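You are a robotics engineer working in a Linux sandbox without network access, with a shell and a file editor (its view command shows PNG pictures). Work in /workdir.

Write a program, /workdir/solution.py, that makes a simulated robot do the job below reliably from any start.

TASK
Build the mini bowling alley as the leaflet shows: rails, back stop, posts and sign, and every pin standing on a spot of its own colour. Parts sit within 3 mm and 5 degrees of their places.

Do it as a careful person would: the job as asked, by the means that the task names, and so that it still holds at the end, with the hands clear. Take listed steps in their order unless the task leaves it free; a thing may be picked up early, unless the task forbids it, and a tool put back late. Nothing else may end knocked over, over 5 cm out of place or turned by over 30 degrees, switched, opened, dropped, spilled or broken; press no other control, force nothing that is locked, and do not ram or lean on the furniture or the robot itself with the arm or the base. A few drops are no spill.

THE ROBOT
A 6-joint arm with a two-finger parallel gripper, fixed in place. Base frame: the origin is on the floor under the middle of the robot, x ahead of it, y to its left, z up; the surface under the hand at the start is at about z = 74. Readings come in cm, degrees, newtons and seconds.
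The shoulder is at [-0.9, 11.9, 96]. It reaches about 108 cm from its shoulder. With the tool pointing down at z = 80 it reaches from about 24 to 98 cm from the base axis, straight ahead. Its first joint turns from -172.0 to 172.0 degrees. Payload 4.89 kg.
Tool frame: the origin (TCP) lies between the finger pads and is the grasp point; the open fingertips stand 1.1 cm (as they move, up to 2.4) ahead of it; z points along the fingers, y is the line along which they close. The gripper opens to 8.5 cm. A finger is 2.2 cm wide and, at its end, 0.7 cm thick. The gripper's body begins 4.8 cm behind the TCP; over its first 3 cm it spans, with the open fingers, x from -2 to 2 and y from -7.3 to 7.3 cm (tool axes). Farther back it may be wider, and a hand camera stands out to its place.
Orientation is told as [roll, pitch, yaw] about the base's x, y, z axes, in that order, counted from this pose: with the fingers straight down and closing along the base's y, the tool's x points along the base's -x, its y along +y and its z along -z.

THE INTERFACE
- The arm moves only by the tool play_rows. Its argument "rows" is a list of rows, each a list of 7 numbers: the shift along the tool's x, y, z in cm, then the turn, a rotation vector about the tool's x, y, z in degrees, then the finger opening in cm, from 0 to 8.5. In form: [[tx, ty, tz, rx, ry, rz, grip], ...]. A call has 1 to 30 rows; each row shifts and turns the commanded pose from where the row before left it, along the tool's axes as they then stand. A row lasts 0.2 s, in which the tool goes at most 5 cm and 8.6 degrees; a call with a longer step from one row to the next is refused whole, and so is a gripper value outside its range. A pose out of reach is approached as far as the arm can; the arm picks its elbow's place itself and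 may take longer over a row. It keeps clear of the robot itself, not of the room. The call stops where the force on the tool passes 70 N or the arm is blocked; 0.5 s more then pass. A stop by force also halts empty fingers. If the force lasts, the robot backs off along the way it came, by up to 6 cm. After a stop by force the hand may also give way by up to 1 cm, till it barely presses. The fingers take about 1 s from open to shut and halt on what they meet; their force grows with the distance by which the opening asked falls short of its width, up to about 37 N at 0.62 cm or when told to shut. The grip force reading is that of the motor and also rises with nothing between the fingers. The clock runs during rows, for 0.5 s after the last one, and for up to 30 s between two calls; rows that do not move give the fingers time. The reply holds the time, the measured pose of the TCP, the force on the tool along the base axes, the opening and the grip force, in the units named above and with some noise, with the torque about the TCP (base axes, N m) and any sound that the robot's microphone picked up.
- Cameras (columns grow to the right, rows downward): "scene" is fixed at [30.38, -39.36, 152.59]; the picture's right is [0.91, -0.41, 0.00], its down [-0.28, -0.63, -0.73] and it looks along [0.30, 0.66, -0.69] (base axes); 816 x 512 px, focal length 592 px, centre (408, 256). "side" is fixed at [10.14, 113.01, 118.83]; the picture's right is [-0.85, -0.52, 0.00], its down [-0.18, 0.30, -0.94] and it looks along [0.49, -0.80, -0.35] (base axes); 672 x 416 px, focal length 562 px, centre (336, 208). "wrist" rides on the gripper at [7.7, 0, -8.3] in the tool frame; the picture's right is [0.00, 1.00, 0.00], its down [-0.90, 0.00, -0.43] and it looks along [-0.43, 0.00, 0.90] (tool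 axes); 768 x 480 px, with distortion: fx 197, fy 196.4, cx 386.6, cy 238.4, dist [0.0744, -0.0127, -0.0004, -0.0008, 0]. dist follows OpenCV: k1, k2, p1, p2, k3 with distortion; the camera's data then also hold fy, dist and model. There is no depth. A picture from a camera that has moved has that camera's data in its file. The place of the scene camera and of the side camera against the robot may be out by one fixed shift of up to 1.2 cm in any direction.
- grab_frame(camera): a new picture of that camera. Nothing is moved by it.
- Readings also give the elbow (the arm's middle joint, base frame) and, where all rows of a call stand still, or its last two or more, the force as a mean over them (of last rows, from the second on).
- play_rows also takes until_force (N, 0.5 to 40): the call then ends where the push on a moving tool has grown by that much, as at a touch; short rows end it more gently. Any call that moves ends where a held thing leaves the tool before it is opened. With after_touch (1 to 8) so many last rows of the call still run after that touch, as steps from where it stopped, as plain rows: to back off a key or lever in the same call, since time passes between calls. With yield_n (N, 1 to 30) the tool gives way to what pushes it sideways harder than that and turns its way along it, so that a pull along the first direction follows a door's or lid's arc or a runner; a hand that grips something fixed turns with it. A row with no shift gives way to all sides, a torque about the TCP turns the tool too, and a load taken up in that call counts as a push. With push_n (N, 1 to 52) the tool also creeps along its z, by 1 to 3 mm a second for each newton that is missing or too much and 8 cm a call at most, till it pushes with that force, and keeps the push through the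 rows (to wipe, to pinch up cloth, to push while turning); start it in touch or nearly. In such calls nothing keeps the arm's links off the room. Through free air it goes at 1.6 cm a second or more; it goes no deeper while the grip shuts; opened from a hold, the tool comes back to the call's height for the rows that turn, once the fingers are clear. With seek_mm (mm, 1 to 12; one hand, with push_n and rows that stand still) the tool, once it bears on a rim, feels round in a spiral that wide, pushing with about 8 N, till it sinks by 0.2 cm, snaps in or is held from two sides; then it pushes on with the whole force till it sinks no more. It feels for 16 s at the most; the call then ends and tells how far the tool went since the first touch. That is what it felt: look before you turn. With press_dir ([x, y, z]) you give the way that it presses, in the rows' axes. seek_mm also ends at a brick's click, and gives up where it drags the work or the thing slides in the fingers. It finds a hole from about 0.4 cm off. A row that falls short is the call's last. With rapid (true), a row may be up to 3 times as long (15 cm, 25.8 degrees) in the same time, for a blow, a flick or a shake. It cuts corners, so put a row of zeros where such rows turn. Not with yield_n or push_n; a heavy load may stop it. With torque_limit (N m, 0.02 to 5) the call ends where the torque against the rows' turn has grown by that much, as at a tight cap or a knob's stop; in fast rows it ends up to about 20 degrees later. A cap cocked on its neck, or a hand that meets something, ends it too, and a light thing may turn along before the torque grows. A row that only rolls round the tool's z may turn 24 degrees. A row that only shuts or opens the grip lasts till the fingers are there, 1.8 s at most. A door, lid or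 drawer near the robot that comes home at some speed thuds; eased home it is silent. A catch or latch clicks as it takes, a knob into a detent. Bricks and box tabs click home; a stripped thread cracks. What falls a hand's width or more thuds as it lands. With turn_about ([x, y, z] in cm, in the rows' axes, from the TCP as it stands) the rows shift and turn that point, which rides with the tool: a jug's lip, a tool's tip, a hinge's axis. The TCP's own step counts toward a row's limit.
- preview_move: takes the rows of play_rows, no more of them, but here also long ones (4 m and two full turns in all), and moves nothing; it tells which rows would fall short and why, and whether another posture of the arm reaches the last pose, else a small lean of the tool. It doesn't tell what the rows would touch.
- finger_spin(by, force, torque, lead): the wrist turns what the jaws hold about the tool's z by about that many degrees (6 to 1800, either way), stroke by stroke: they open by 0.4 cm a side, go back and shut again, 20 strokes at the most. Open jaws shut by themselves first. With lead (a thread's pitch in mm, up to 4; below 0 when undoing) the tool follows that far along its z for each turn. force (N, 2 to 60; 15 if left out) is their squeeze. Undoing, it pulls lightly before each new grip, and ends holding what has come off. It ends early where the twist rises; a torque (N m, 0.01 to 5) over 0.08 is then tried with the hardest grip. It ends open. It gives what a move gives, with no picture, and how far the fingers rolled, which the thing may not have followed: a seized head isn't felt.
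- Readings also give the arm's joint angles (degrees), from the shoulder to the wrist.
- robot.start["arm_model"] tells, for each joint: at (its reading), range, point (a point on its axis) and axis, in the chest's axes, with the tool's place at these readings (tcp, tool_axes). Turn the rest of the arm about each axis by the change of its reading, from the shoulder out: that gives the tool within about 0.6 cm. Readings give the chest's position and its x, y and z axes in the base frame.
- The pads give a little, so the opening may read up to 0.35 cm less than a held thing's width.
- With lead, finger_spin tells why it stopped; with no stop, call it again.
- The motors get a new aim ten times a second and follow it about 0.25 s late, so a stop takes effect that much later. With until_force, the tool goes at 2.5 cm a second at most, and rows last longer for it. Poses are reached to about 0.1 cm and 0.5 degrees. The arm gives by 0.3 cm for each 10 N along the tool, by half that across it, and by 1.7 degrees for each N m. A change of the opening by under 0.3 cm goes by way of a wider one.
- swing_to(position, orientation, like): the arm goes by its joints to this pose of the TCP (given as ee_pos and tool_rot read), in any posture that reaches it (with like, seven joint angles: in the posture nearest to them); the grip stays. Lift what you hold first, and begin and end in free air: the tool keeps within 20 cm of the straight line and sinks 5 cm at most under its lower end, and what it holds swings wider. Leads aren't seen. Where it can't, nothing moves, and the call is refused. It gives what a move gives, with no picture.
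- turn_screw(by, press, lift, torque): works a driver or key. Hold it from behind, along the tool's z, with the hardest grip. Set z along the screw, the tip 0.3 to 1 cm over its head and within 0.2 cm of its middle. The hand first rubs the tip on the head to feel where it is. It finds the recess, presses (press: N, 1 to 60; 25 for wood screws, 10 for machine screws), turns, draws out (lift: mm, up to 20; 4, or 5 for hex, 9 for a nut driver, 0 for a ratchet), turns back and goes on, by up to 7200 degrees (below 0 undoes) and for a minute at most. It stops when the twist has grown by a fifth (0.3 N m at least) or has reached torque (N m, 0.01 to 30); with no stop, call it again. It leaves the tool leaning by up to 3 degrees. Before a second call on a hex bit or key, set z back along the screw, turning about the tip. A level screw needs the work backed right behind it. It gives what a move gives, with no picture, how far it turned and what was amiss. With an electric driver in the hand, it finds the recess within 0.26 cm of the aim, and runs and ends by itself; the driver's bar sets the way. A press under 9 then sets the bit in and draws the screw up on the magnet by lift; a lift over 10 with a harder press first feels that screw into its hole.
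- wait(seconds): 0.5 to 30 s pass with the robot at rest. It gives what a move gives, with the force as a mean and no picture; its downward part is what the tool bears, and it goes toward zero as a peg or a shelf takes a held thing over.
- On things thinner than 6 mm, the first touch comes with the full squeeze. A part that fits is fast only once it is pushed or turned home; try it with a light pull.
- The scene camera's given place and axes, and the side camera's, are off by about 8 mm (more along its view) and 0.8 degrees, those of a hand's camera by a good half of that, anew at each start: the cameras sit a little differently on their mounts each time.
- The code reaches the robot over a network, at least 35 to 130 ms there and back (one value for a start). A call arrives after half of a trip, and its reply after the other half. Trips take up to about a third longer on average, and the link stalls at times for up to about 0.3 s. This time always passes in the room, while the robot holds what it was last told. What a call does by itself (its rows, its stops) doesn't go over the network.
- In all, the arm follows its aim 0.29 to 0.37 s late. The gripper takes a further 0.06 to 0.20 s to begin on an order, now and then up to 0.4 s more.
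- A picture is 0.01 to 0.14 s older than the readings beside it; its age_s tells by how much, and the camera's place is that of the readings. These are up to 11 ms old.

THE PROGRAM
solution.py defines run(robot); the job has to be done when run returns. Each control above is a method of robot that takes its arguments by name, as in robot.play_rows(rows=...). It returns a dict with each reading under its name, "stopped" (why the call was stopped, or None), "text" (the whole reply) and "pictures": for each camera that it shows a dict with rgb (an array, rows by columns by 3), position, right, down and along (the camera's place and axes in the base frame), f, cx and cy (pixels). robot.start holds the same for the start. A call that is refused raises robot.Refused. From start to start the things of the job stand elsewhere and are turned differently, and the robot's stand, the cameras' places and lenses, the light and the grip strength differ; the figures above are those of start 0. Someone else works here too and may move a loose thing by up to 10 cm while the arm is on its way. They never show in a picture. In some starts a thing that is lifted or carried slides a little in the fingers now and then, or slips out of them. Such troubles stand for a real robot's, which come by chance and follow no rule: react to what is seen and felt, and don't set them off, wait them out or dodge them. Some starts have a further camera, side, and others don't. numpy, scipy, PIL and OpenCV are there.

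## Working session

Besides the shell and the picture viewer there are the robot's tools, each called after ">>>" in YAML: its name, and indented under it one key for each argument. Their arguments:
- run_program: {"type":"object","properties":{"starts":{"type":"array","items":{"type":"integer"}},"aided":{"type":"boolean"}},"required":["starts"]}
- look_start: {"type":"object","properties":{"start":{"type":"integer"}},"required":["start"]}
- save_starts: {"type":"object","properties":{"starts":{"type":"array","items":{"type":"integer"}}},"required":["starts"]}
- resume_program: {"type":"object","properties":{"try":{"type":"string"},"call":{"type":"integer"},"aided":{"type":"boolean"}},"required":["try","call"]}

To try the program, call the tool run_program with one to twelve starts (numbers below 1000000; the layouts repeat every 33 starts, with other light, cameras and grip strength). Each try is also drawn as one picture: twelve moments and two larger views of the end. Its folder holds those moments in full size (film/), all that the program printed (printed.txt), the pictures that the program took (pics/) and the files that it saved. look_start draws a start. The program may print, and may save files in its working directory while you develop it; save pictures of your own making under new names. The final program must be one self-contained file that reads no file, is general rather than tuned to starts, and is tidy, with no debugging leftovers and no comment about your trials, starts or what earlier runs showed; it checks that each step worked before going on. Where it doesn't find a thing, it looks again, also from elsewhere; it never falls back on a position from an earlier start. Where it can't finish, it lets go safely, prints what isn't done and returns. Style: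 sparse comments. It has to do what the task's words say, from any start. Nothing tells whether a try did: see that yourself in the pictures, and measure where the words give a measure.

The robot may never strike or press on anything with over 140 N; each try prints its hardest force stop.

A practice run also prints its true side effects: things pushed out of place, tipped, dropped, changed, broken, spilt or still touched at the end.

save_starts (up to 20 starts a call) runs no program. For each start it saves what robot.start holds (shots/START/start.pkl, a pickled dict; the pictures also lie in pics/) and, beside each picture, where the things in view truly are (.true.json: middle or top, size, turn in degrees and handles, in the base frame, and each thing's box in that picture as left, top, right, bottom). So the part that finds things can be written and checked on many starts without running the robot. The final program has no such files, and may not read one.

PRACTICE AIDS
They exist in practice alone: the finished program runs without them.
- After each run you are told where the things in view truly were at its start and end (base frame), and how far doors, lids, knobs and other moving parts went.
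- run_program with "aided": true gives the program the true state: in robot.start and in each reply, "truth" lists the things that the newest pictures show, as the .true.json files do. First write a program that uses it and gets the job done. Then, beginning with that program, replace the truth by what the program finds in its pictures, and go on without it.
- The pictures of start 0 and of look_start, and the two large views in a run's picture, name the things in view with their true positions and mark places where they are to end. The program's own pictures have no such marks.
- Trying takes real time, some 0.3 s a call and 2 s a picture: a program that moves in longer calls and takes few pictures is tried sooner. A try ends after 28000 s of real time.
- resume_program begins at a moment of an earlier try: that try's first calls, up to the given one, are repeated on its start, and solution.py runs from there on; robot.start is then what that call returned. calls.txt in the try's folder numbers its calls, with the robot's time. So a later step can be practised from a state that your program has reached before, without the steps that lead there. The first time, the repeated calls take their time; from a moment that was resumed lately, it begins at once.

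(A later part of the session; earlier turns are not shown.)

```bash
cd /workdir; cat p/10_base.py p/20_arm.py p/30_lane.py
```

```text
"""Builds the mini bowling alley: rails, back stop, posts, sign, then the pins from the rear row to the front.

Lengths are in cm and angles in degrees. The lane's frame lies in the middle of the board's face, with y toward the
foul line and z up.
"""
import itertools
from collections import namedtuple

import cv2
import numpy as np
from scipy.ndimage import find_objects, label, uniform_filter1d
from scipy.optimize import least_squares
from scipy.spatial.transform import Rotation

X, Y, Z = np.eye(3)
TABLE, MAT = 74.0, 74.9
ROWS = ('blue', 'green', 'yellow', 'red')


class Trouble(Exception):
    """A step that could not be done."""


# A fit to too few or too poor pictures may also fail in the numerics.
SETBACKS = (Trouble, ValueError, IndexError, cv2.error)


# ---------------------------------------------------------------- geometry

def unit(v):
    v = np.asarray(v, float)
    return v / np.maximum(np.linalg.norm(v, axis=-1, keepdims=True), 1e-9)


def norm(v):
    return np.linalg.norm(v, axis=-1)


def turn(rotvec):
    return Rotation.from_rotvec(np.array(rotvec, float), degrees=True).as_matrix()


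def rotvec_of(R):
    return Rotation.from_matrix(R).as_rotvec(degrees=True)


def heading(angle):
    a = np.radians(angle)
    return np.stack([np.cos(a), np.sin(a), np.zeros_like(a)], -1)


def bearing(v):
    return np.degrees(np.arctan2(v[..., 1], v[..., 0]))


def angle_between(a, b):
    return np.degrees(np.arccos(np.clip(unit(a) @ unit(b), -1, 1)))


def wrapped(angle):
    return (angle + 180) % 360 - 180


def axes(z, x):
    """The rotation with this z axis whose x axis is nearest to x."""
    z = unit(z)
    y = unit(np.cross(z, x))
    return np.stack([np.cross(y, z), y, z], -1)


def swing(a, b):
    """The shortest rotation vector that takes direction a to b."""
    return unit(np.cross(a, b)) * angle_between(a, b)


def grid(*ranges):
    return np.stack(np.meshgrid(*ranges, indexing='ij'), -1)


class Pose:
    def __init__(self, p=(0, 0, 0), R=np.eye(3)):
        self.p, self.R = np.array(p, float), np.array(R, float)
        self.x, self.y, self.z = self.R.T

    def __matmul__(self, other):
        return Pose(self.at(other.p), self.R @ other.R)

    def at(self, local):
        return self.p + np.asarray(local, float) @ self.R.T

    def local(self, world):
        return (np.asarray(world, float) - self.p) @ self.R

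    def inverse(self):
        return Pose(-self.p @ self.R, self.R.T)

    def moved(self, shift):
        return Pose(self.p + shift, self.R)

    def varied(self, v):
        return self @ Pose(v[:3], turn(v[3:6]))


# ---------------------------------------------------------------- pictures

def strength(chroma, colour):
    """How strongly each pixel has this colour: about 1 on the paint itself, about 0 or less elsewhere."""
    u, v = chroma[..., 0], chroma[..., 1]
    if colour == 'red':
        return u - np.abs(v)
    if colour == 'yellow':
        return 1.3 * -v - 4 * np.maximum(u + 0.15 * v, 0) - 1.6 * np.maximum(-u - 0.1, 0)
    if colour == 'green':
        return 1.5 * np.minimum(-u, -v)
    if colour == 'blue':
        return 1.5 * np.minimum(-u, v)
    if colour == 'teal':
        return -u - 2 * np.abs(v)
    return 2.5 * np.minimum(u, -v) - 2.5 * np.maximum(np.abs(u + v) - 0.3, 0)


def paint(chroma, colour):
    return np.clip((strength(chroma, colour) - 0.25) / 0.3, 0, 1)


def open_to(chroma, colour):
    """Where no paint of another colour may hide a thing of this colour."""
    return 1 - np.max([paint(chroma, other) for other in ROWS if other != colour], 0)


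def tones(rgb):
    """Brightness and two hues, scaled so that a faint change of hue counts."""
    red, green, blue = np.moveaxis(np.log(rgb + 12), -1, 0)
    return np.stack([(red + green + blue) / 3, red - blue, 2 * (red + blue - 2 * green)], -1)


class View:
    """A picture with its lens and its place."""

    def __init__(self, picture):
        self.rgb = picture['rgb'].astype(np.float32)
        R = np.array([picture['right'], picture['down'], picture['along']], float).T
        self.pose = Pose(picture['position'], Rotation.from_matrix(R).as_matrix())
        self.focal = np.array([picture['f'], picture.get('fy', picture['f'])], float)
        self.centre = np.array([picture['cx'], picture['cy']], float)
        self.dist = np.array(picture.get('dist', np.zeros(5)), float)
        self.clear = np.zeros(self.rgb.shape[:2], np.float32)
        self.clear[3:-3, 3:-3] = 1
        self.tool = None
        self._chroma = None

    def pixel(self, points):
        q = self.pose.local(points)
        depth = np.maximum(q[..., 2], 1e-2)
        x, y = q[..., 0] / depth, q[..., 1] / depth
        k1, k2, p1, p2, k3 = self.dist
        r2 = np.minimum(x * x + y * y, 5.0)
        gain = 1 + r2 * (k1 + r2 * (k2 + r2 * k3))
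        xy = np.clip(x * y, -5, 5)
        return np.stack([x * gain + 2 * p1 * xy + p2 * (r2 + 2 * np.minimum(x * x, 5)),
                         y * gain + 2 * p2 * xy + p1 * (r2 + 2 * np.minimum(y * y, 5))], -1) * self.focal + self.centre

    def ray(self, pixels):
        pixels = np.asarray(pixels, float)
        K = np.array([[self.focal[0], 0, self.centre[0]], [0, self.focal[1], self.centre[1]], [0, 0, 1]])
        flat = cv2.undistortPointsIter(pixels.reshape(-1, 1, 2), K, self.dist, None, None, (3, 30, 1e-7))
        flat = flat.reshape(pixels.shape)
        return unit(np.concatenate([flat, np.ones_like(flat[..., :1])], -1)) @ self.pose.R.T

    def sample(self, image, points):
        return sample(image, self.pixel(points))

    def sees(self, points):
        return self.sample(self.clear, points) > 0.99

    @property
    def chroma(self):
        """Log ratios of red and of blue to green, with the colour cast taken out."""
        if self._chroma is None:
            f = np.log(cv2.GaussianBlur(self.rgb, (0, 0), 0.7) + 4)
            c = f[..., [0, 2]] - f[..., [1]]
            pale = (self.clear > 0) & (f[..., 1] > 4.2) & (np.abs(c[..., 0] - c[..., 1] + 0.03) < 0.22) \
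                & (np.abs(c).max(-1) < 0.3)
            self._chroma = c - (np.median(c[pale], 0) if pale.sum() > 500 else np.float32(0.07))
        return self._chroma

    def paint(self, colour, points):
        return paint(self.sample(self.chroma, points), colour)

    def speckle(self):
        """Marks fine two-way texture, such as the flutes in a cardboard edge."""
        corners = np.sqrt(np.abs(cv2.cornerMinEigenVal(cv2.GaussianBlur(np.log(self.rgb[..., 0] + 12), (0, 0), 0.5), 5)))
        floor = 2 * np.median(corners)
        return np.clip((corners - floor) / (floor + 0.03), 0, 1)

    def lines(self, direction):
        """Marks edges that run along this direction in space, faint ones too."""
        rays = self.pose.p + self.ray(grid(*(np.linspace(0, side - 1, 25) for side in self.clear.shape))[..., ::-1])
        run = cv2.resize(unit(self.pixel(rays + 1e-3 * direction) - self.pixel(rays)).astype(np.float32), self.clear.shape[::-1])
        right, down = np.gradient(cv2.GaussianBlur(tones(self.rgb), (0, 0), 1.0), axis=(1, 0))
        along, total = (cv2.GaussianBlur(energy.sum(-1), (0, 0), 1.0)
                        for energy in ((right * run[..., :1] + down * run[..., 1:]) ** 2, right ** 2 + down ** 2))
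        return np.clip(3 * (total - 2 * along) / (total + 6 * np.median(total)), 0, 1)

    def thin_wood(self):
        """Marks wood near edges, so that a dowel stands out even against a board."""
        right, down = np.gradient(cv2.GaussianBlur(tones(self.rgb), (0, 0), 1.0), axis=(1, 0))
        edges = np.clip(np.sqrt((right ** 2 + down ** 2).sum(-1)) / 0.04 - 0.3, 0, 1)
        return paint(self.chroma, 'wood') * cv2.GaussianBlur(edges, (0, 0), 2.0)

    def straight_map(self):
        """For each pixel of a picture without distortion, its place in this one."""
        rows, columns = self.clear.shape
        flat = (grid(np.arange(rows), np.arange(columns))[..., ::-1] - self.centre) / self.focal
        return self.pixel(self.pose.at(np.dstack([flat, np.ones((rows, columns))]))).astype(np.float32)


class Volume:
    """The mean, over the views that see it, of some picture's value at each cell over a patch of the table."""
    CELL = 0.4

    def __init__(self, views, value, frame, size, weight=lambda view: view.clear):
        self.frame = frame.moved(-frame.R @ [size[0] / 2, size[1] / 2, 0] - frame.p[2] * Z)
        self.shape = tuple(int(side / self.CELL) for side in size)
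        straight = views[0].straight_map()
        self.images = [(view, cv2.remap(np.dstack([value(view) * trust, trust]), straight, None, cv2.INTER_LINEAR))
                       for view, trust in zip(views, map(weight, views))]
        self.levels, self.quorum = {}, min(2.5, 0.7 * len(views))

    def level(self, z):
        key = int(round(z / self.CELL))
        if key not in self.levels:
            total = np.zeros(self.shape + (2,), np.float32)
            for view, image in self.images:
                H = view.pose.R.T @ np.c_[self.frame.y * self.CELL, self.frame.x * self.CELL,
                                          self.frame.at(key * self.CELL * Z) - view.pose.p]
                if view.pose.p[2] > z + 3:
                    H[:2] = H[:2] * view.focal[:, None] + view.centre[:, None] * H[2]
                    total += cv2.warpPerspective(image, H, self.shape[::-1], flags=cv2.INTER_LINEAR | cv2.WARP_INVERSE_MAP)
            self.levels[key] = total[..., 0] / np.maximum(total[..., 1], self.quorum)
        return self.levels[key]

    def search(self, points, weights, angles, heights, least, apart=2.0):
        """Yields (score, pose) where the weighted points of a model score at least `least`, the best first."""
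        pad = int(norm(points[:, :2]).max() / self.CELL) + 2
        poses = [Pose(height * Z, turn(angle * Z)) for height in heights for angle in angles]
        padded, best, which = {}, np.full(self.shape, -1, np.float32), np.zeros(self.shape, int)
        for index, pose in enumerate(poses):
            score = np.zeros(self.shape, np.float32)
            for (i, j, k), weight in zip(np.round(pose.at(points) / self.CELL).astype(int) + [pad, pad, 0], weights):
                if k not in padded:
                    padded[k] = np.pad(self.level(k * self.CELL), pad)
                score = cv2.scaleAdd(padded[k][i:i + self.shape[0], j:j + self.shape[1]], float(weight), score)
            which[score > best] = index
            best = np.maximum(best, score)
        while best.max() >= least:
            cell = peak(best)
            pose = poses[which[cell]].moved(np.r_[cell, 0] * self.CELL)
            yield float(best[cell]), self.frame @ pose
            for x, y, _ in np.round(pose.at(np.r_[points[weights > 0], [[0, 0, 0]]]) / self.CELL).astype(int):
                cv2.circle(best, (int(y), int(x)), int(apart / self.CELL), -1, -1)


def nearest_views(views, point, count=6):
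    near = [view for view in views if view.sees(point) and norm(view.pose.p - point) < 50]
    return sorted(near, key=lambda view: norm(view.pose.p - point))[:count]


def sample(image, pixels):
    flat = np.clip(pixels, -1e4, 1e4).reshape(-1, 2).astype(np.float32)
    padded = np.zeros(((len(flat) // 1024 + 1) * 1024, 2), np.float32)
    padded[:len(flat)] = flat
    values = cv2.remap(image, padded.reshape(-1, 1024, 2), None, cv2.INTER_LINEAR)
    return values.reshape(-1, *image.shape[2:])[:len(flat)].reshape(pixels.shape[:-1] + image.shape[2:])


def disc(radius):
    r = int(np.ceil(radius))
    return (norm(grid(np.arange(-r, r + 1), np.arange(-r, r + 1))) <= radius).astype(np.float32)


def shifted(image, by):
    """The image as seen from cells that lie `by` farther on."""
    return cv2.warpAffine(image, np.float32([[1, 0, -by[1]], [0, 1, -by[0]]]), image.shape[1::-1])


def peak(scores):
    return np.unravel_index(np.argmax(scores), scores.shape)


def robust_solve(design, target, scale, prior, start):
    """Least squares that shrugs off outliers; `prior` is how far each unknown, begun at `start`, may stray."""
    weight = np.ones(len(target))
    for spread in scale * np.array([4, 2, 1, 1]):
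        A = np.r_[design * weight[:, None] / scale, np.diag(1 / np.asarray(prior, float))]
        v = np.linalg.lstsq(A, np.r_[target * weight / scale, -np.asarray(start) / prior], rcond=None)[0]
        weight = 1 / np.sqrt(1 + ((design @ v - target) / spread) ** 2)
    return v, np.abs(design @ v - target)


def meet(origins, rays):
    """The point nearest to these rays, and its distance from each."""
    across = np.eye(3) - rays[:, :, None] * rays[:, None, :]
    point = np.linalg.lstsq(across.sum(0), np.einsum('nij,nj->i', across, origins), rcond=None)[0]
    return point, norm(np.cross(point - origins, rays))


def find_circle(view, centre, radius, spans, least=0.7, slack=0.1):
    """The middle of a level disc near `centre`, at the same height, or None."""
    ring = heading(np.arange(0, 360, 7.5))
    design = np.c_[ring[:, :2], np.ones(len(ring))]
    centre = np.array(centre, float)
    for span in spans:
        radii = np.linspace(radius - span, radius + span, 31)
        pixels = view.pixel(centre + ring[:, None] * radii[:, None])
        if sample(view.clear, pixels).min() < 0.99:
            return None
        colours = sample(view.rgb, pixels)
        inner, outer = np.median(colours[:, :4].mean(1), 0), colours[:, -4:].mean(1, keepdims=True)
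        contrast = norm(inner - outer)
        inside = np.clip(((colours - outer) * (inner - outer)).sum(-1) / (contrast ** 2 + 1), -0.1, 1.1)
        edge = radii[0] + (inside.sum(1) - 0.5) * (radii[1] - radii[0])
        weight = usable = (contrast[:, 0] > 18).astype(float)
        for _ in range(5):
            fit = np.linalg.lstsq(np.r_[design * weight[:, None], [Z]], np.r_[edge * weight, radius], rcond=None)[0]
            miss = np.abs(design @ fit - edge)
            weight = usable / np.sqrt(1 + (miss / 0.03) ** 2)
        centre[:2] += fit[:2]
    return centre if np.mean(usable * (miss < 0.07)) > least and abs(fit[2] - radius) < slack else None


# ---------------------------------------------------------------- the arm

FINGER_BALLS = 22
PAD = np.array([0, 0, 1.0])


def fingertip(opening):
    """How far the fingertips stand ahead of the TCP."""
    return np.interp(opening, [0, 2, 4, 6, 7.5, 8.5], [2.4, 2.4, 2.25, 1.9, 1.5, 1.1])


def hand_balls(opening):
    """The hand as balls (x, y, z, radius) in the tool's frame; the fingers come first."""
    half, tip = opening / 2, fingertip(opening)
    balls = []
    for side in (-1, 1):
        balls += [(x, side * (half + 0.35), tip - 0.35, 0.35) for x in (-0.75, 0, 0.75)]
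        balls += [(x, side * (half + 0.55), tip - z, 0.55) for x in (-0.6, 0.6) for z in (1.1, 1.9, 2.7, 3.5)]
    for side in (-1, 1):
        balls += [(x, side * (half + 1.9), tip - z, 1.15) for x in (-0.6, 0.6) for z in (4.6, 5.9)]
        balls += [(x, side * y, z, 1.5) for x in (-0.5, 0.5) for y in (2.6, 4.8 + half / 4) for z in (-6.0, -7.8)]
    balls += [(0, y, -6.8, 2.0) for y in (-1.5, 1.5)]
    balls += [(0, 0, z, 4.2) for z in (-11, -14, -17, -20)]
    balls += [(x, y, -8.6, 1.9) for x in (5.2, 7.8) for y in (-1.2, 1.2)]
    balls += [(-4.3, y, -8.4, 1.8) for y in (-1, 1)]
    return np.array(balls, float)


class Kinematics:
    """Closed-form reach of the six-joint arm, with its sizes taken from the arm's model."""

    def __init__(self, start):
        model = start['arm_model']
        chest = Pose(start['chest position'], np.array(start['chest axes']).T)
        base, shoulder, _, elbow, wrist, _, flange = chest.at(model['point'])
        side, down = np.array(model['axis'])[[1, 6]] @ chest.R.T
        tcp = chest.at(model['tcp'])
        self.base = np.r_[base[:2], shoulder[2]]
        self.length = (tcp - wrist) @ down
        centre = tcp - self.length * down
        self.lateral = (centre - base) @ side
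        self.link = norm(np.cross(centre - wrist, side))
        upper, lower = norm(np.cross(elbow - shoulder, side)), norm(np.cross(wrist - elbow, side))
        self.span = 23.0, upper + lower - 1.0
        self.roll_zero = 0.0
        self.roll_zero = model['at'][6] - self.solve(tcp, chest.R @ np.array(model['tool_axes']).T)[2]
        self.roll_limit = model['range'][6][1] - 4

    def solve(self, p, R):
        """Reach to spare, the first and the last joint's angles, and the two wrist housings' places."""
        z, y = R[..., 2], R[..., 1]
        centre = p - self.length * z
        out = centre - self.base
        first = bearing(out) - np.degrees(np.arcsin(np.minimum(self.lateral / norm(out[..., :2]), 1)))
        side = heading(first + 90)
        link = unit(np.cross(z, side))
        housing = centre - self.link * link
        stretch = norm(np.cross(housing - self.base, side))
        spare = np.minimum(self.span[1] - stretch, stretch - self.span[0])
        spare = np.minimum(spare, 40 * (0.88 - np.abs((z * side).sum(-1))))
        roll = np.degrees(np.arctan2((y * link).sum(-1), (y * np.cross(link, z)).sum(-1)))
        return spare, first, wrapped(roll + self.roll_zero), np.stack([centre, housing, housing - 9 * side], -2)

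    def spare(self, p, R):
        spare, _, roll, _ = self.solve(p, R)
        return np.minimum(spare, (self.roll_limit - np.abs(roll)) / 2)

    def between(self, a, b, count):
        """Poses from a to b, turning the way that keeps the last joint within its range."""
        lean = swing(a.z, b.z)
        twist = rotvec_of((turn(lean) @ a.R).T @ b.R)[2]
        (_, first_a, roll_a, _), (_, first_b, roll_b, _) = self.solve(a.p, a.R), self.solve(b.p, b.R)
        twist += 360 * np.round((roll_b - roll_a - wrapped(first_b - first_a) - twist) / 360)
        t = np.linspace(0, 1, count + 1)[1:, None]
        return a.p + t * (b.p - a.p), turn(t * lean) @ a.R @ turn(t * twist * Z), norm(lean) + abs(twist)


class Arm:
    def __init__(self, robot):
        self.robot = robot
        self.kin = Kinematics(robot.start)
        self.read(robot.start)
        self.aim, self.checks, self.grip = self.pose, 1, min(self.opening, 8.5)
        self.mount = self.pose.inverse() @ View(robot.start['pictures']['wrist']).pose

    def read(self, reply):
        R = Rotation.from_euler('xyz', reply['tool_rot'], degrees=True).as_matrix() @ np.diag([-1.0, 1.0, -1.0])
        self.pose = Pose(reply['ee_pos'], R)
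        self.opening, self.force = reply['opening'], np.array(reply['ft_force'])
        self.stopped = reply.get('stopped')

    def play(self, rows, **options):
        rows = [[*map(float, row), float(self.grip)] for row in rows]
        self.read(self.robot.play_rows(rows=rows, **options))

    def move(self, *goals, step=3.0, force=None):
        """Goes straight through these poses. Returns False where a touch or a stop ended the move."""
        rows, at = [], self.aim
        for goal in goals:
            sweep = self.kin.between(at, goal, 1)[2]
            count = int(max(norm(goal.p - at.p) / step, sweep / min(7.0, 4 * step))) + 1
            for p, R in zip(*self.kin.between(at, goal, count)[:2]):
                rows.append((np.r_[at.local(p), rotvec_of(at.R.T @ R)], Pose(p, R)))
                at = rows[-1][1]
            rows += [] if force else [(np.zeros(6), at)]
        for i in range(0, len(rows), 30):
            part = rows[i:i + 30]
            self.play([row for row, _ in part], **({'until_force': force} if force else {}))
            if self.stopped:
                self.aim = self.stop_place([self.aim] + [pose for _, pose in part]) if force else self.pose
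                self.checks = min(self.checks, 3 if force else 0)
                return False
            self.aim = part[-1][1]
        if not force:
            self.settle_aim()
        return True

    def stop_place(self, way):
        places = []
        for a, b in zip(way, way[1:]):
            along = unit(b.p - a.p)
            places.append(a.moved(along * np.clip((self.pose.p - a.p) @ along, -0.5, norm(b.p - a.p))))
        return min(places, key=lambda place: norm(place.p - self.pose.p))

    def settle_aim(self):
        """Draws the pose taken for commanded toward the measured one, which scatters about it."""
        off = np.r_[self.aim.local(self.pose.p), rotvec_of(self.aim.R.T @ self.pose.R)]
        self.checks = 1 if norm(off[:3]) > 0.45 or norm(off[3:]) > 1.0 else min(self.checks + 1, 6)
        self.aim = self.aim.varied(off / self.checks)

    def feel_for_gap(self, push, width):
        self.play(np.zeros((5, 6)), push_n=push, seek_mm=width, press_dir=(-Z @ self.aim.R).tolist())
        self.aim, self.checks = self.pose, 0

    def hand(self, opening):
        self.grip = opening
        self.play(np.zeros((1, 6)))

    def picture(self):
        view = View(self.robot.grab_frame(camera='wrist')['pictures']['wrist'])
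        view.tool, view.pose = self.pose, self.pose @ self.mount
        half, tip = self.opening / 2, fingertip(self.opening)
        for side in (-1, 1):
            finger = [(x, side * (half + y), z) for x in (-1.4, 1.4) for y in (-0.3, 1.4) for z in (tip + 0.3, -2)]
            links = [(1.6, side * (half + y), z) for y in (-0.5, 3.6) for z in (tip - 3.6, tip - 5)]
            links += [(x, side * y, -6) for x in (-1, 2.4) for y in (0.5, 8)]
            palm = [(x, side * y, z) for x, z in ((-1, -4.6), (2.2, -4.6), (3, -9)) for y in (0, 8)]
            for corners in (finger, links, palm):
                outline = cv2.convexHull(view.pixel(self.pose.at(corners)).astype(np.int32))
                cv2.fillConvexPoly(view.clear, outline, 0)
        return view


# ---------------------------------------------------------------- the lane

SPOTS = np.array([(4.5 * (i - (3 - row) / 2), -12.88 + 3.897 * row, 0) for row in range(4) for i in range(4 - row)])
SPOT_COLOURS = [ROWS[row] for row in range(4) for _ in range(4 - row)]
SPOT_RADIUS = 1.65
LANE_RISE = 2.3
GROOVE_X, GROOVE_MIDDLE, GROOVE_DEPTH = 9.8, 0.73, 0.9
HOLE_X, HOLE_Y, HOLE_DEPTH = 7.0, -20.0, 3.0
SLOT_Y = -16.75
LANE_BOXES = (((-11, -22, -2), (11, 22, 0)), ((-9, -21.3, 0), (9, -18.7, HOLE_DEPTH)))
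SLEEVE_DEPTH = 4.05
MAT_SPAN = -11.8, 21.0, 43.0


def search_lane(view, middle, reach, cell):
    """The best match of the spots' pattern in a picture, as (score from 0 to 1, the lane's pose)."""
    steps = np.arange(-reach, reach, cell)
    points = grid(middle[0] + steps, middle[1] + steps, [middle[2]])[:, :, 0]
    chroma, clear = view.sample(view.chroma, points), view.sample(view.clear, points)
    inner = disc(1.2 / cell)
    outer = disc(2.7 / cell)
    gap = disc(2.0 / cell)
    outer -= np.pad(gap, (len(outer) - len(gap)) // 2)
    maps = {}
    for colour in ROWS:
        within, around = (cv2.filter2D(paint(chroma, colour) * clear, -1, mask / mask.sum()) for mask in (inner, outer))
        maps[colour] = np.maximum(within - 1.5 * around, 0)
    hub, best = SPOTS.mean(0), (0.0, None)
    for angle in np.arange(0, 360, 8 * cell):
        R = turn(angle * Z)
        score = sum(shifted(maps[colour], R @ (spot - hub) / cell) for spot, colour in zip(SPOTS, SPOT_COLOURS))
        if score.max() / len(SPOTS) > best[0]:
            best = score.max() / len(SPOTS), Pose(points[peak(score)] - R @ hub, R)
    return best


def spot_pixels(view, lane, slack, covered=()):
    """The indices and the pixels of the spots that show whole."""
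    found = [(i, find_circle(view, spot, SPOT_RADIUS, (0.5,) * 3, slack=slack))
             for i, spot in enumerate(lane.at(SPOTS)) if i not in covered]
    found = [(i, centre) for i, centre in found if centre is not None and view.paint(SPOT_COLOURS[i], centre) > 0.5]
    return [i for i, _ in found], view.pixel(np.reshape([centre for _, centre in found], (-1, 3)))


def calibrate(views, lanes, mount):
    """Fits the camera's place on the hand and the lane's pose to the spots in several views."""
    lane = lanes[0]
    for slack in (0.35, 0.1):
        seen = [spot_pixels(view, guess, slack) for view, guess in zip(views, lanes)]

        def misses(v):
            spots = lane.varied(np.r_[v[6:9], 0, 0, v[9]]).at(SPOTS)
            for view in views:
                view.pose = view.tool @ mount.varied(v[:6])
            return np.concatenate([(view.pixel(spots[which]) - pixels).ravel()
                                   for view, (which, pixels) in zip(views, seen)] + [0.1 * v[:6]])

        fit = least_squares(misses, np.zeros(10), loss='soft_l1', f_scale=0.3)
        error = np.sqrt(np.mean(misses(fit.x) ** 2))
        mount, lane = mount.varied(fit.x[:6]), lane.varied(np.r_[fit.x[6:9], 0, 0, fit.x[9]])
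        lanes = [lane] * len(views)
    good = sum(len(which) >= 6 for which, _ in seen) >= 4 and error < 0.6
    return (mount, lane) if good else None


def track_lane(views, lane, covered):
    """The lane's pose after a small shift on the table, or None where too few of the spots that are not covered show."""
    for _ in range(2):
        seen = [(view, *spot_pixels(view, lane, 0.1, covered)) for view in views]
        if len({i for _, which, _ in seen for i in which}) < 4:
            return None

        def misses(v):
            spots = lane.varied([v[0], v[1], 0, 0, 0, v[2]]).at(SPOTS)
            return np.concatenate([(view.pixel(spots[which]) - pixels).ravel() for view, which, pixels in seen])

        v = least_squares(misses, np.zeros(3), loss='soft_l1', f_scale=0.3).x
        lane = lane.varied([v[0], v[1], 0, 0, 0, v[2]])
    return lane
```

```bash
cd /workdir; cat p/40_parts.py | head -270
```

```text
# ---------------------------------------------------------------- the parts

class Solid:
    """A box, rounded by a radius, that the hand keeps clear of."""

    def __init__(self, pose, low, high, radius=0.0):
        low, high = np.array(low, float), np.array(high, float)
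        self.pose, self.half, self.radius = pose @ Pose((low + high) / 2), (high - low) / 2, radius

    def distance(self, points):
        q = np.abs(self.pose.local(points)) - self.half
        return norm(np.maximum(q, 0)) + np.minimum(q.max(-1), 0) - self.radius


def askew(pose):
    return pose.z[2] < 0.965 or abs(pose.x[2]) > 0.1


def nudge(pose, pivot, v):
    """The pose shifted by v[:3] and turned by v[3:6] about `pivot`, all in its own axes."""
    return pose @ Pose(pivot + v[:3], turn(v[3:6])) @ Pose(-pivot)


def motion_rows(points, normals, pivot):
    """How far points move along their normals with each part of a nudge."""
    return np.c_[normals, np.radians(np.cross(points - pivot, normals))]


def fit_edges(edges, views, pose, prior, pivot, spans):
    """The pose near this one that best matches a part's edges in these views, and what share of them they confirm."""
    total = np.zeros(7)
    for span in spans:
        points, normals, offsets, clean = map(np.concatenate, zip(*(edges(view, pose, span) for view in views)))
        if clean.sum() < 12:
            return pose, 0.0
        design = np.c_[motion_rows(points, normals, pivot), np.ones(len(offsets))][clean]
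        v, miss = robust_solve(design, offsets[clean], 0.05, np.r_[prior, 0.02], total)
        pose, total[:6] = nudge(pose, pivot, v), total[:6] + v[:6]
    return pose, np.sum(miss < 0.12) / len(clean)


def tone_edges(view, pose, points, runs, normals, span):
    """Those short stretches of an outline that are in sight, their normals, how far out an edge shows, and if it is a clean one."""
    t = np.arange(-span - 0.3, span + 0.31, 0.06)
    stretches = points[:, None] + runs[:, None] * np.linspace(-0.46, 0.46, 12)[:, None]
    pixels = view.pixel(pose.at(stretches[:, None] + (normals[:, None] * t[:, None])[:, :, None]))
    slope = uniform_filter1d(norm(np.gradient(tones(sample(view.rgb, pixels)).mean(2), axis=1)), 5, axis=1)
    best = np.argmax(np.minimum(slope, 0.05) * np.exp(-(t / (span + 0.2)) ** 2) + 0.01 * slope, 1)
    weight = slope ** 2 * (np.abs(t - t[best, None]) < 0.26) + 1e-14
    clean = slope[np.arange(len(best)), best] > 0.004 + 1.5 * np.percentile(slope, 20, axis=1)
    seen = sample(view.clear, pixels).min((1, 2)) > 0.99
    return points[seen], normals[seen], (weight @ t / weight.sum(1))[seen], clean[seen]


class Rod:
    """A turned part. Its frame lies in the middle of its foot, with z along its axis."""

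    def __init__(self, name, colour, outline, holds, proof, stripes=(-1, -1)):
        self.name, self.colour, self.holds, self.proof, self.stripes = name, colour, holds, proof, stripes
        self.outline = np.array(outline, float)
        self.length, self.radius = self.outline[-1, 1], self.outline[:, 0].max()
        edges = np.diff(self.outline, axis=0)
        slopes = bearing(edges) - 90
        rings = []
        for start, edge, slope, after in zip(self.outline, edges, slopes, np.r_[slopes[1:], 90]):
            rings += [(*(start + t * edge), slope) for t in np.linspace(0, 1, int(norm(edge) / 0.3) + 2)]
            rings += [(*(start + edge), a) for a in np.arange(slope, after, 12)[1:]]
        r, h, slope = (column[:, None, None] for column in np.array(rings).T)
        around = heading(np.arange(0, 360, 7.5))
        self.skin = r * around + h * Z
        self.normals = np.cos(np.radians(slope)) * around + np.sin(np.radians(slope)) * Z

    def width(self, h):
        return 2 * np.interp(h, self.outline[1:-1, 1], self.outline[1:-1, 0])

    def plain(self, h):
        return (h < self.stripes[0]) | (h > self.stripes[1])

    def grip(self, hold, tilt):
        """The tool's pose in the part's frame, for a hand that holds it at this height and leans this far from its axis."""
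        R = turn(tilt * Y) @ axes(-Z, X)
        depth = max(1.3 * np.cos(np.radians(tilt)), 1.1)
        return Pose(hold * Z - (fingertip(0) - depth) * R[:, 2], R)

    def balls(self):
        h = np.linspace(0.6 * self.radius, self.length - 0.5, 9)
        return np.c_[0 * h, 0 * h, h, np.maximum(self.width(h), self.width(h + 1)) / 2]

    def solids(self, pose):
        body = self.outline[self.outline[:, 0] > 0.9 * self.radius, 1].max()
        top = self.width(self.length - 0.6) / 2
        return [Solid(pose, 0.5 * self.radius * Z, (body - 0.4) * Z, self.radius),
                Solid(pose, (body - 0.4) * Z, (self.length - 0.4) * Z, top + 0.05)]

    def edges(self, view, pose, span):
        """The outline's points in sight, their normals, how far out from them an edge shows, and if it is a clean one."""
        eye = pose.local(view.pose.p)
        facing = ((self.skin - eye) * self.normals).sum(-1) > 0
        rim = facing != np.roll(facing, 1, 1)
        rim[1:] |= facing[1:] != facing[:-1]
        rim &= self.plain(self.skin[..., 2])
        points, normals = self.skin[rim], self.normals[rim]
        keep = np.unique(np.round(view.pixel(pose.at(points)) / 2) @ [1e4, 1], return_index=True)[1]
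        points, rays = points[keep], unit(points[keep] - eye)
        normals = unit(normals[keep] - rays * (normals[keep] * rays).sum(-1, keepdims=True))
        sight = points + 0.3 * normals - eye
        h = np.linspace(0, self.length, 18)
        crossings = eye + sight[:, None] * ((h - eye[2]) / (sight[:, 2:] + 1e-9))[..., None]
        outermost = (norm(crossings[..., :2]) > self.width(h) / 2).all(1)
        points, normals = points[outermost], normals[outermost]
        t = np.arange(-min(span, 0.9 * self.radius), span + 0.01, 0.04)
        pixels = view.pixel(pose.at(points[:, None] + normals[:, None] * t[:, None]))
        painted = paint(sample(view.chroma, pixels), self.colour)
        rough = t[np.argmax(np.cumsum(painted - 0.5, 1), 1)]
        slope = (np.gradient(sample(view.rgb, pixels), axis=1) ** 2).sum(-1) + 1e-6
        slope *= np.exp(-((t - rough[:, None]) / 0.2) ** 2)
        inner = t < rough[:, None]
        clean = (inner.sum(1) > 2) & (rough < span - 0.1) & (np.abs(painted - inner).mean(1) < 0.2)
        seen = sample(view.clear, pixels).min(1) > 0.99
        return points[seen], normals[seen], (slope @ t / slope.sum(1))[seen], clean[seen]

    def fit(self, views, pose, prior, pivot=None):
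        pivot = self.length / 2 * Z if pivot is None else pivot
        return fit_edges(self.edges, views, pose, np.r_[prior, 1e-3], pivot, (0.9, 0.6, 0.45))

    def locate_held(self, view, pose, pivot, first):
        """The pose in the fingers, in which the part may have turned a little about the pads, or None."""
        pose, support = self.fit([view], pose, (0.2, 0.08, 0.03, 0.5, 2.0), pivot)
        return pose if support > 0.5 else None

    def fit_top(self, views, pose):
        return pose, 0.0

    def cover(self, view, pose):
        """What share of the part's inside shows its colour, or None where too little of it is in sight."""
        h = np.linspace(0.7, self.length - 0.5, 14)
        h = h[self.plain(h), None]
        across = unit(np.cross(pose.z, pose.p - view.pose.p))
        points = np.concatenate([pose.p + h * pose.z + side * 0.3 * self.width(h) * across for side in (-1, 0, 1)])
        free = view.sees(points) & (open_to(view.sample(view.chroma, points), self.colour) > 0.7)
        return np.mean(view.paint(self.colour, points[free]) > 0.5) if free.mean() > 0.35 else None

    def search(self, volume, slope, floors, least, most=12):
        """Scored poses where the colour shows of a part that stands (slope 90), leans or lies."""
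        lying, axis = slope < 90, turn(-slope * Y) @ X
        h = np.linspace(0.8, self.length - 0.7, 9)
        h = h[self.plain(h) & (lying or h > self.length - 8)]
        if lying:
            model = Pose(axis[0] * np.array([-self.length / 2, 0, self.radius]), axes(axis, Z))
            ring, angles = np.array([Y, -Y]), np.arange(0, 360, 10)
        else:
            model, ring, angles = Pose(), heading(np.arange(0, 360, 60)), [0]
        around = (h[:, None] * Z + ring[:, None] * (self.width(h)[:, None] / 2 + 0.9)).reshape(-1, 3)
        beyond = np.array([self.length + 1.0, -1.0][:1 + lying])[:, None] * Z
        points = model.at(np.r_[h[:, None] * Z, around, beyond])
        weights = np.r_[np.full(len(h), 1 / len(h)), np.full(len(around), -0.5 / len(around)), np.full(len(beyond), -0.1)]
        return [(score, pose @ model) for score, pose in
                itertools.islice(volume.search(points, weights, angles, floors, least, apart=1.7), most)]


class Pin(Rod):
    RINGS = np.array([2.55, 3.05, 3.45, 3.8, 4.3])

    def fit_top(self, views, pose):
        """The pose of a standing pin, told by its flat top, and how well the views agree on it."""
        top = pose.at((self.length - 0.03) * Z)
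        found = [(view, find_circle(view, top, 0.885, (0.5, 0.35, 0.25, 0.25), least=0.6))
                 for view in views if angle_between(view.pose.p - top, Z) < 60]
        shifts = np.array([centre - top for view, centre in found if centre is not None and norm(centre - top) < 0.9
                           and strength(view.sample(view.chroma, centre), self.colour) > 0.12])
        if len(shifts) == 0:
            return pose, 0.0
        misses = norm(shifts - np.median(shifts, 0))
        if np.sum(misses < 0.15) < max(min(len(views), 2), len(shifts) / 2):
            return pose, 0.0
        return pose.moved(shifts[misses < 0.15].mean(0)), 1 - np.minimum(misses, 0.3).mean()

    def locate_held(self, view, pose, pivot, first):
        """The pose in the fingers, told by the two white rings, or None. Small turns are left to the touch and to a later look."""
        pitches, scores = np.arange(-100, 100, 0.5), []
        for pitch in pitches:
            guess = nudge(pose, pivot, np.r_[0, 0, 0, pitch * Y])
            around = heading(bearing(guess.local(view.pose.p)) + np.arange(-40, 41, 10))
            colours = view.sample(view.rgb, guess.at(self.radius * around + self.RINGS[:, None, None] * Z))
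            white = np.log(colours.min(-1) + 8).mean(1)
            scores.append(white[1::2].min() - white[::2].mean() - np.ptp(white[::2]) / 3)
        scores = np.array(scores)
        if scores[np.abs(pitches) < 7].max() > max(0.08, 0.6 * scores.max()):
            return pose
        pose = nudge(pose, pivot, np.r_[0, 0, 0, pitches[np.argmax(scores)] * Y])
        cover = self.cover(view, pose)
        return pose if scores.max() > 0.2 and (cover is None or cover > 0.6) else None


class Post(Rod):
    def contour(self, view, pose, span):
        """Like `edges`, but by any change of tone, which also shows against other wood."""
        eye, ends = pose.local(view.pose.p), np.outer([0, self.length], Z)
        across = unit(np.cross(Z, eye))
        axis, sides = np.outer(np.repeat(np.linspace(1, self.length - 1, 8), 2), Z), np.tile([across, -across], (8, 1))
        out = unit(np.cross(ends - eye, across))
        out *= np.sign(out[:, 2:]) * [[-1], [1]]
        points = np.r_[axis + self.radius * sides, np.repeat(ends + 0.35 * unit(out * [1, 1, 0]), 2, 0)]
        runs = np.repeat([1.5 * Z, 0.4 * across], [16, 4], 0)
        return tone_edges(view, pose, points, runs, np.r_[sides, np.repeat(out, 2, 0)], span)

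    def fit_fallen(self, views, pose):
        """The pose near this one that best matches the outline, and how well that, the ends and the colour confirm it."""
        def fit(guess):
            return fit_edges(self.contour, views, guess, (1, 1, 1, 8, 8, 1e-3), self.length / 2 * Z, (0.8, 0.5, 0.3, 0.3))

        views = nearest_views(views, pose.at(self.length / 2 * Z), 10)
        sights = unit(pose.local(np.reshape([view.pose.p for view in views], (-1, 3)))[:, :2])
        if len(views) < 3 or np.abs(sights @ sights.T).min() > 0.96:
            return pose, 0.0
        pose, support = fit(pose)
        if support > 0.55:
            pose, support = max((fit(pose @ Pose(shift * Z)) for shift in (0, -1, 1, -2.2, 2.2)), key=lambda found: found[1])
        _, normals, offsets, clean = map(np.concatenate, zip(*(self.contour(view, pose, 0.3) for view in views)))
        ends = (clean & (np.abs(offsets) < 0.13))[np.abs(normals[:, 2]) > 0.01]
        covers = [cover for cover in (self.cover(view, pose) for view in views) if cover is not None]
        return pose, support * np.mean(covers or 0) * (0.6 + 0.4 * ends.sum() / max(len(ends), 1))


Grip = namedtuple('Grip', 'liking entry tool gauge opening across rise', defaults=[False, 0 * Z])


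class Panel:
    """A cardboard part. Its frame lies in the middle of its lower edge, with x along it and z up."""
    FLUTE, GAUGE = 0.765, 0.48

    def __init__(self, name, top_line, ends, crests, travel, push, slack, holds, slots=(), thickness=0.3):
        self.name, self.top_line, self.holds, self.thickness = name, np.array(top_line, float), holds, thickness
        self.half, self.height = self.top_line[-1, 0], self.top_line[0, 1]
        self.ends, self.travel, self.push, self.slack = np.array(ends), travel, push, slack
        self.crests = np.interp(np.arange(max(crests) + 1), list(crests), list(crests.values()))
        corners, stretches = np.r_[self.top_line, [(self.half, 0), (-self.half, 0)], self.top_line[:1]], []
        for a, b in [*zip(corners, corners[1:]), *np.array(slots)]:
            run = unit(b - a) * min(norm(b - a) - 0.6, 2.3)
            count = int(norm(b - a) / (3.5 if a[1] == b[1] else 1.4)) + 1
            stretches += [(middle, run) for middle in np.linspace(a + 0.7 * run, b - 0.7 * run, count)]
        self.outline, self.runs = np.insert(stretches, 1, 0, axis=-1).swapaxes(0, 1)

    def top(self, s, w=0.0):
        s, w = np.broadcast_arrays(s, w)
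        return np.stack([s, w, np.interp(s, *self.top_line.T)], -1)

    def balls(self):
        top = self.top(np.linspace(-self.half, self.half, int(self.half) + 2))
        return np.c_[np.r_[top, top * [1, 1, 0] + 0.3 * Z], np.full(2 * len(top), self.thickness / 2 + 0.15)]

    def solids(self, pose):
        spans = zip(self.top_line, self.top_line[1:])
        return [Solid(pose, (a[0], 0, 0), (b[0], 0, max(a[1], b[1])), self.thickness / 2) for a, b in spans]

    def levelled(self, pose):
        """The upright pose with the same middle of the top edge."""
        return Pose(pose.at(self.top(0.0)), axes(Z, pose.x)) @ Pose(-self.top(0.0))

    def grips(self, pose):
        """The ways to take the part, in its frame. If it leans, the hand pinches it at `entry` and rolls it up as it rises."""
        if not askew(pose):
            tools = [(0.1 * (depth - side), Pose(self.top(self.holds[0]) - depth * Z, axes(-Z, side * X)))
                     for side, depth in itertools.product((-1, 1), (0.1, 1.0))]
            return [Grip(liking, tool, tool, self.GAUGE, self.GAUGE + 1.5) for liking, tool in tools]
        grips = self.grips_across(pose) if pose.z[2] < 0.6 else []
        for side, s, slant, bite in itertools.product((-1, 1), self.holds, (0, 15, 30, 42, 52), (1.9, 1.45, 1.0)):
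            top, tangent = self.top(s), np.tan(np.radians(slant))
```

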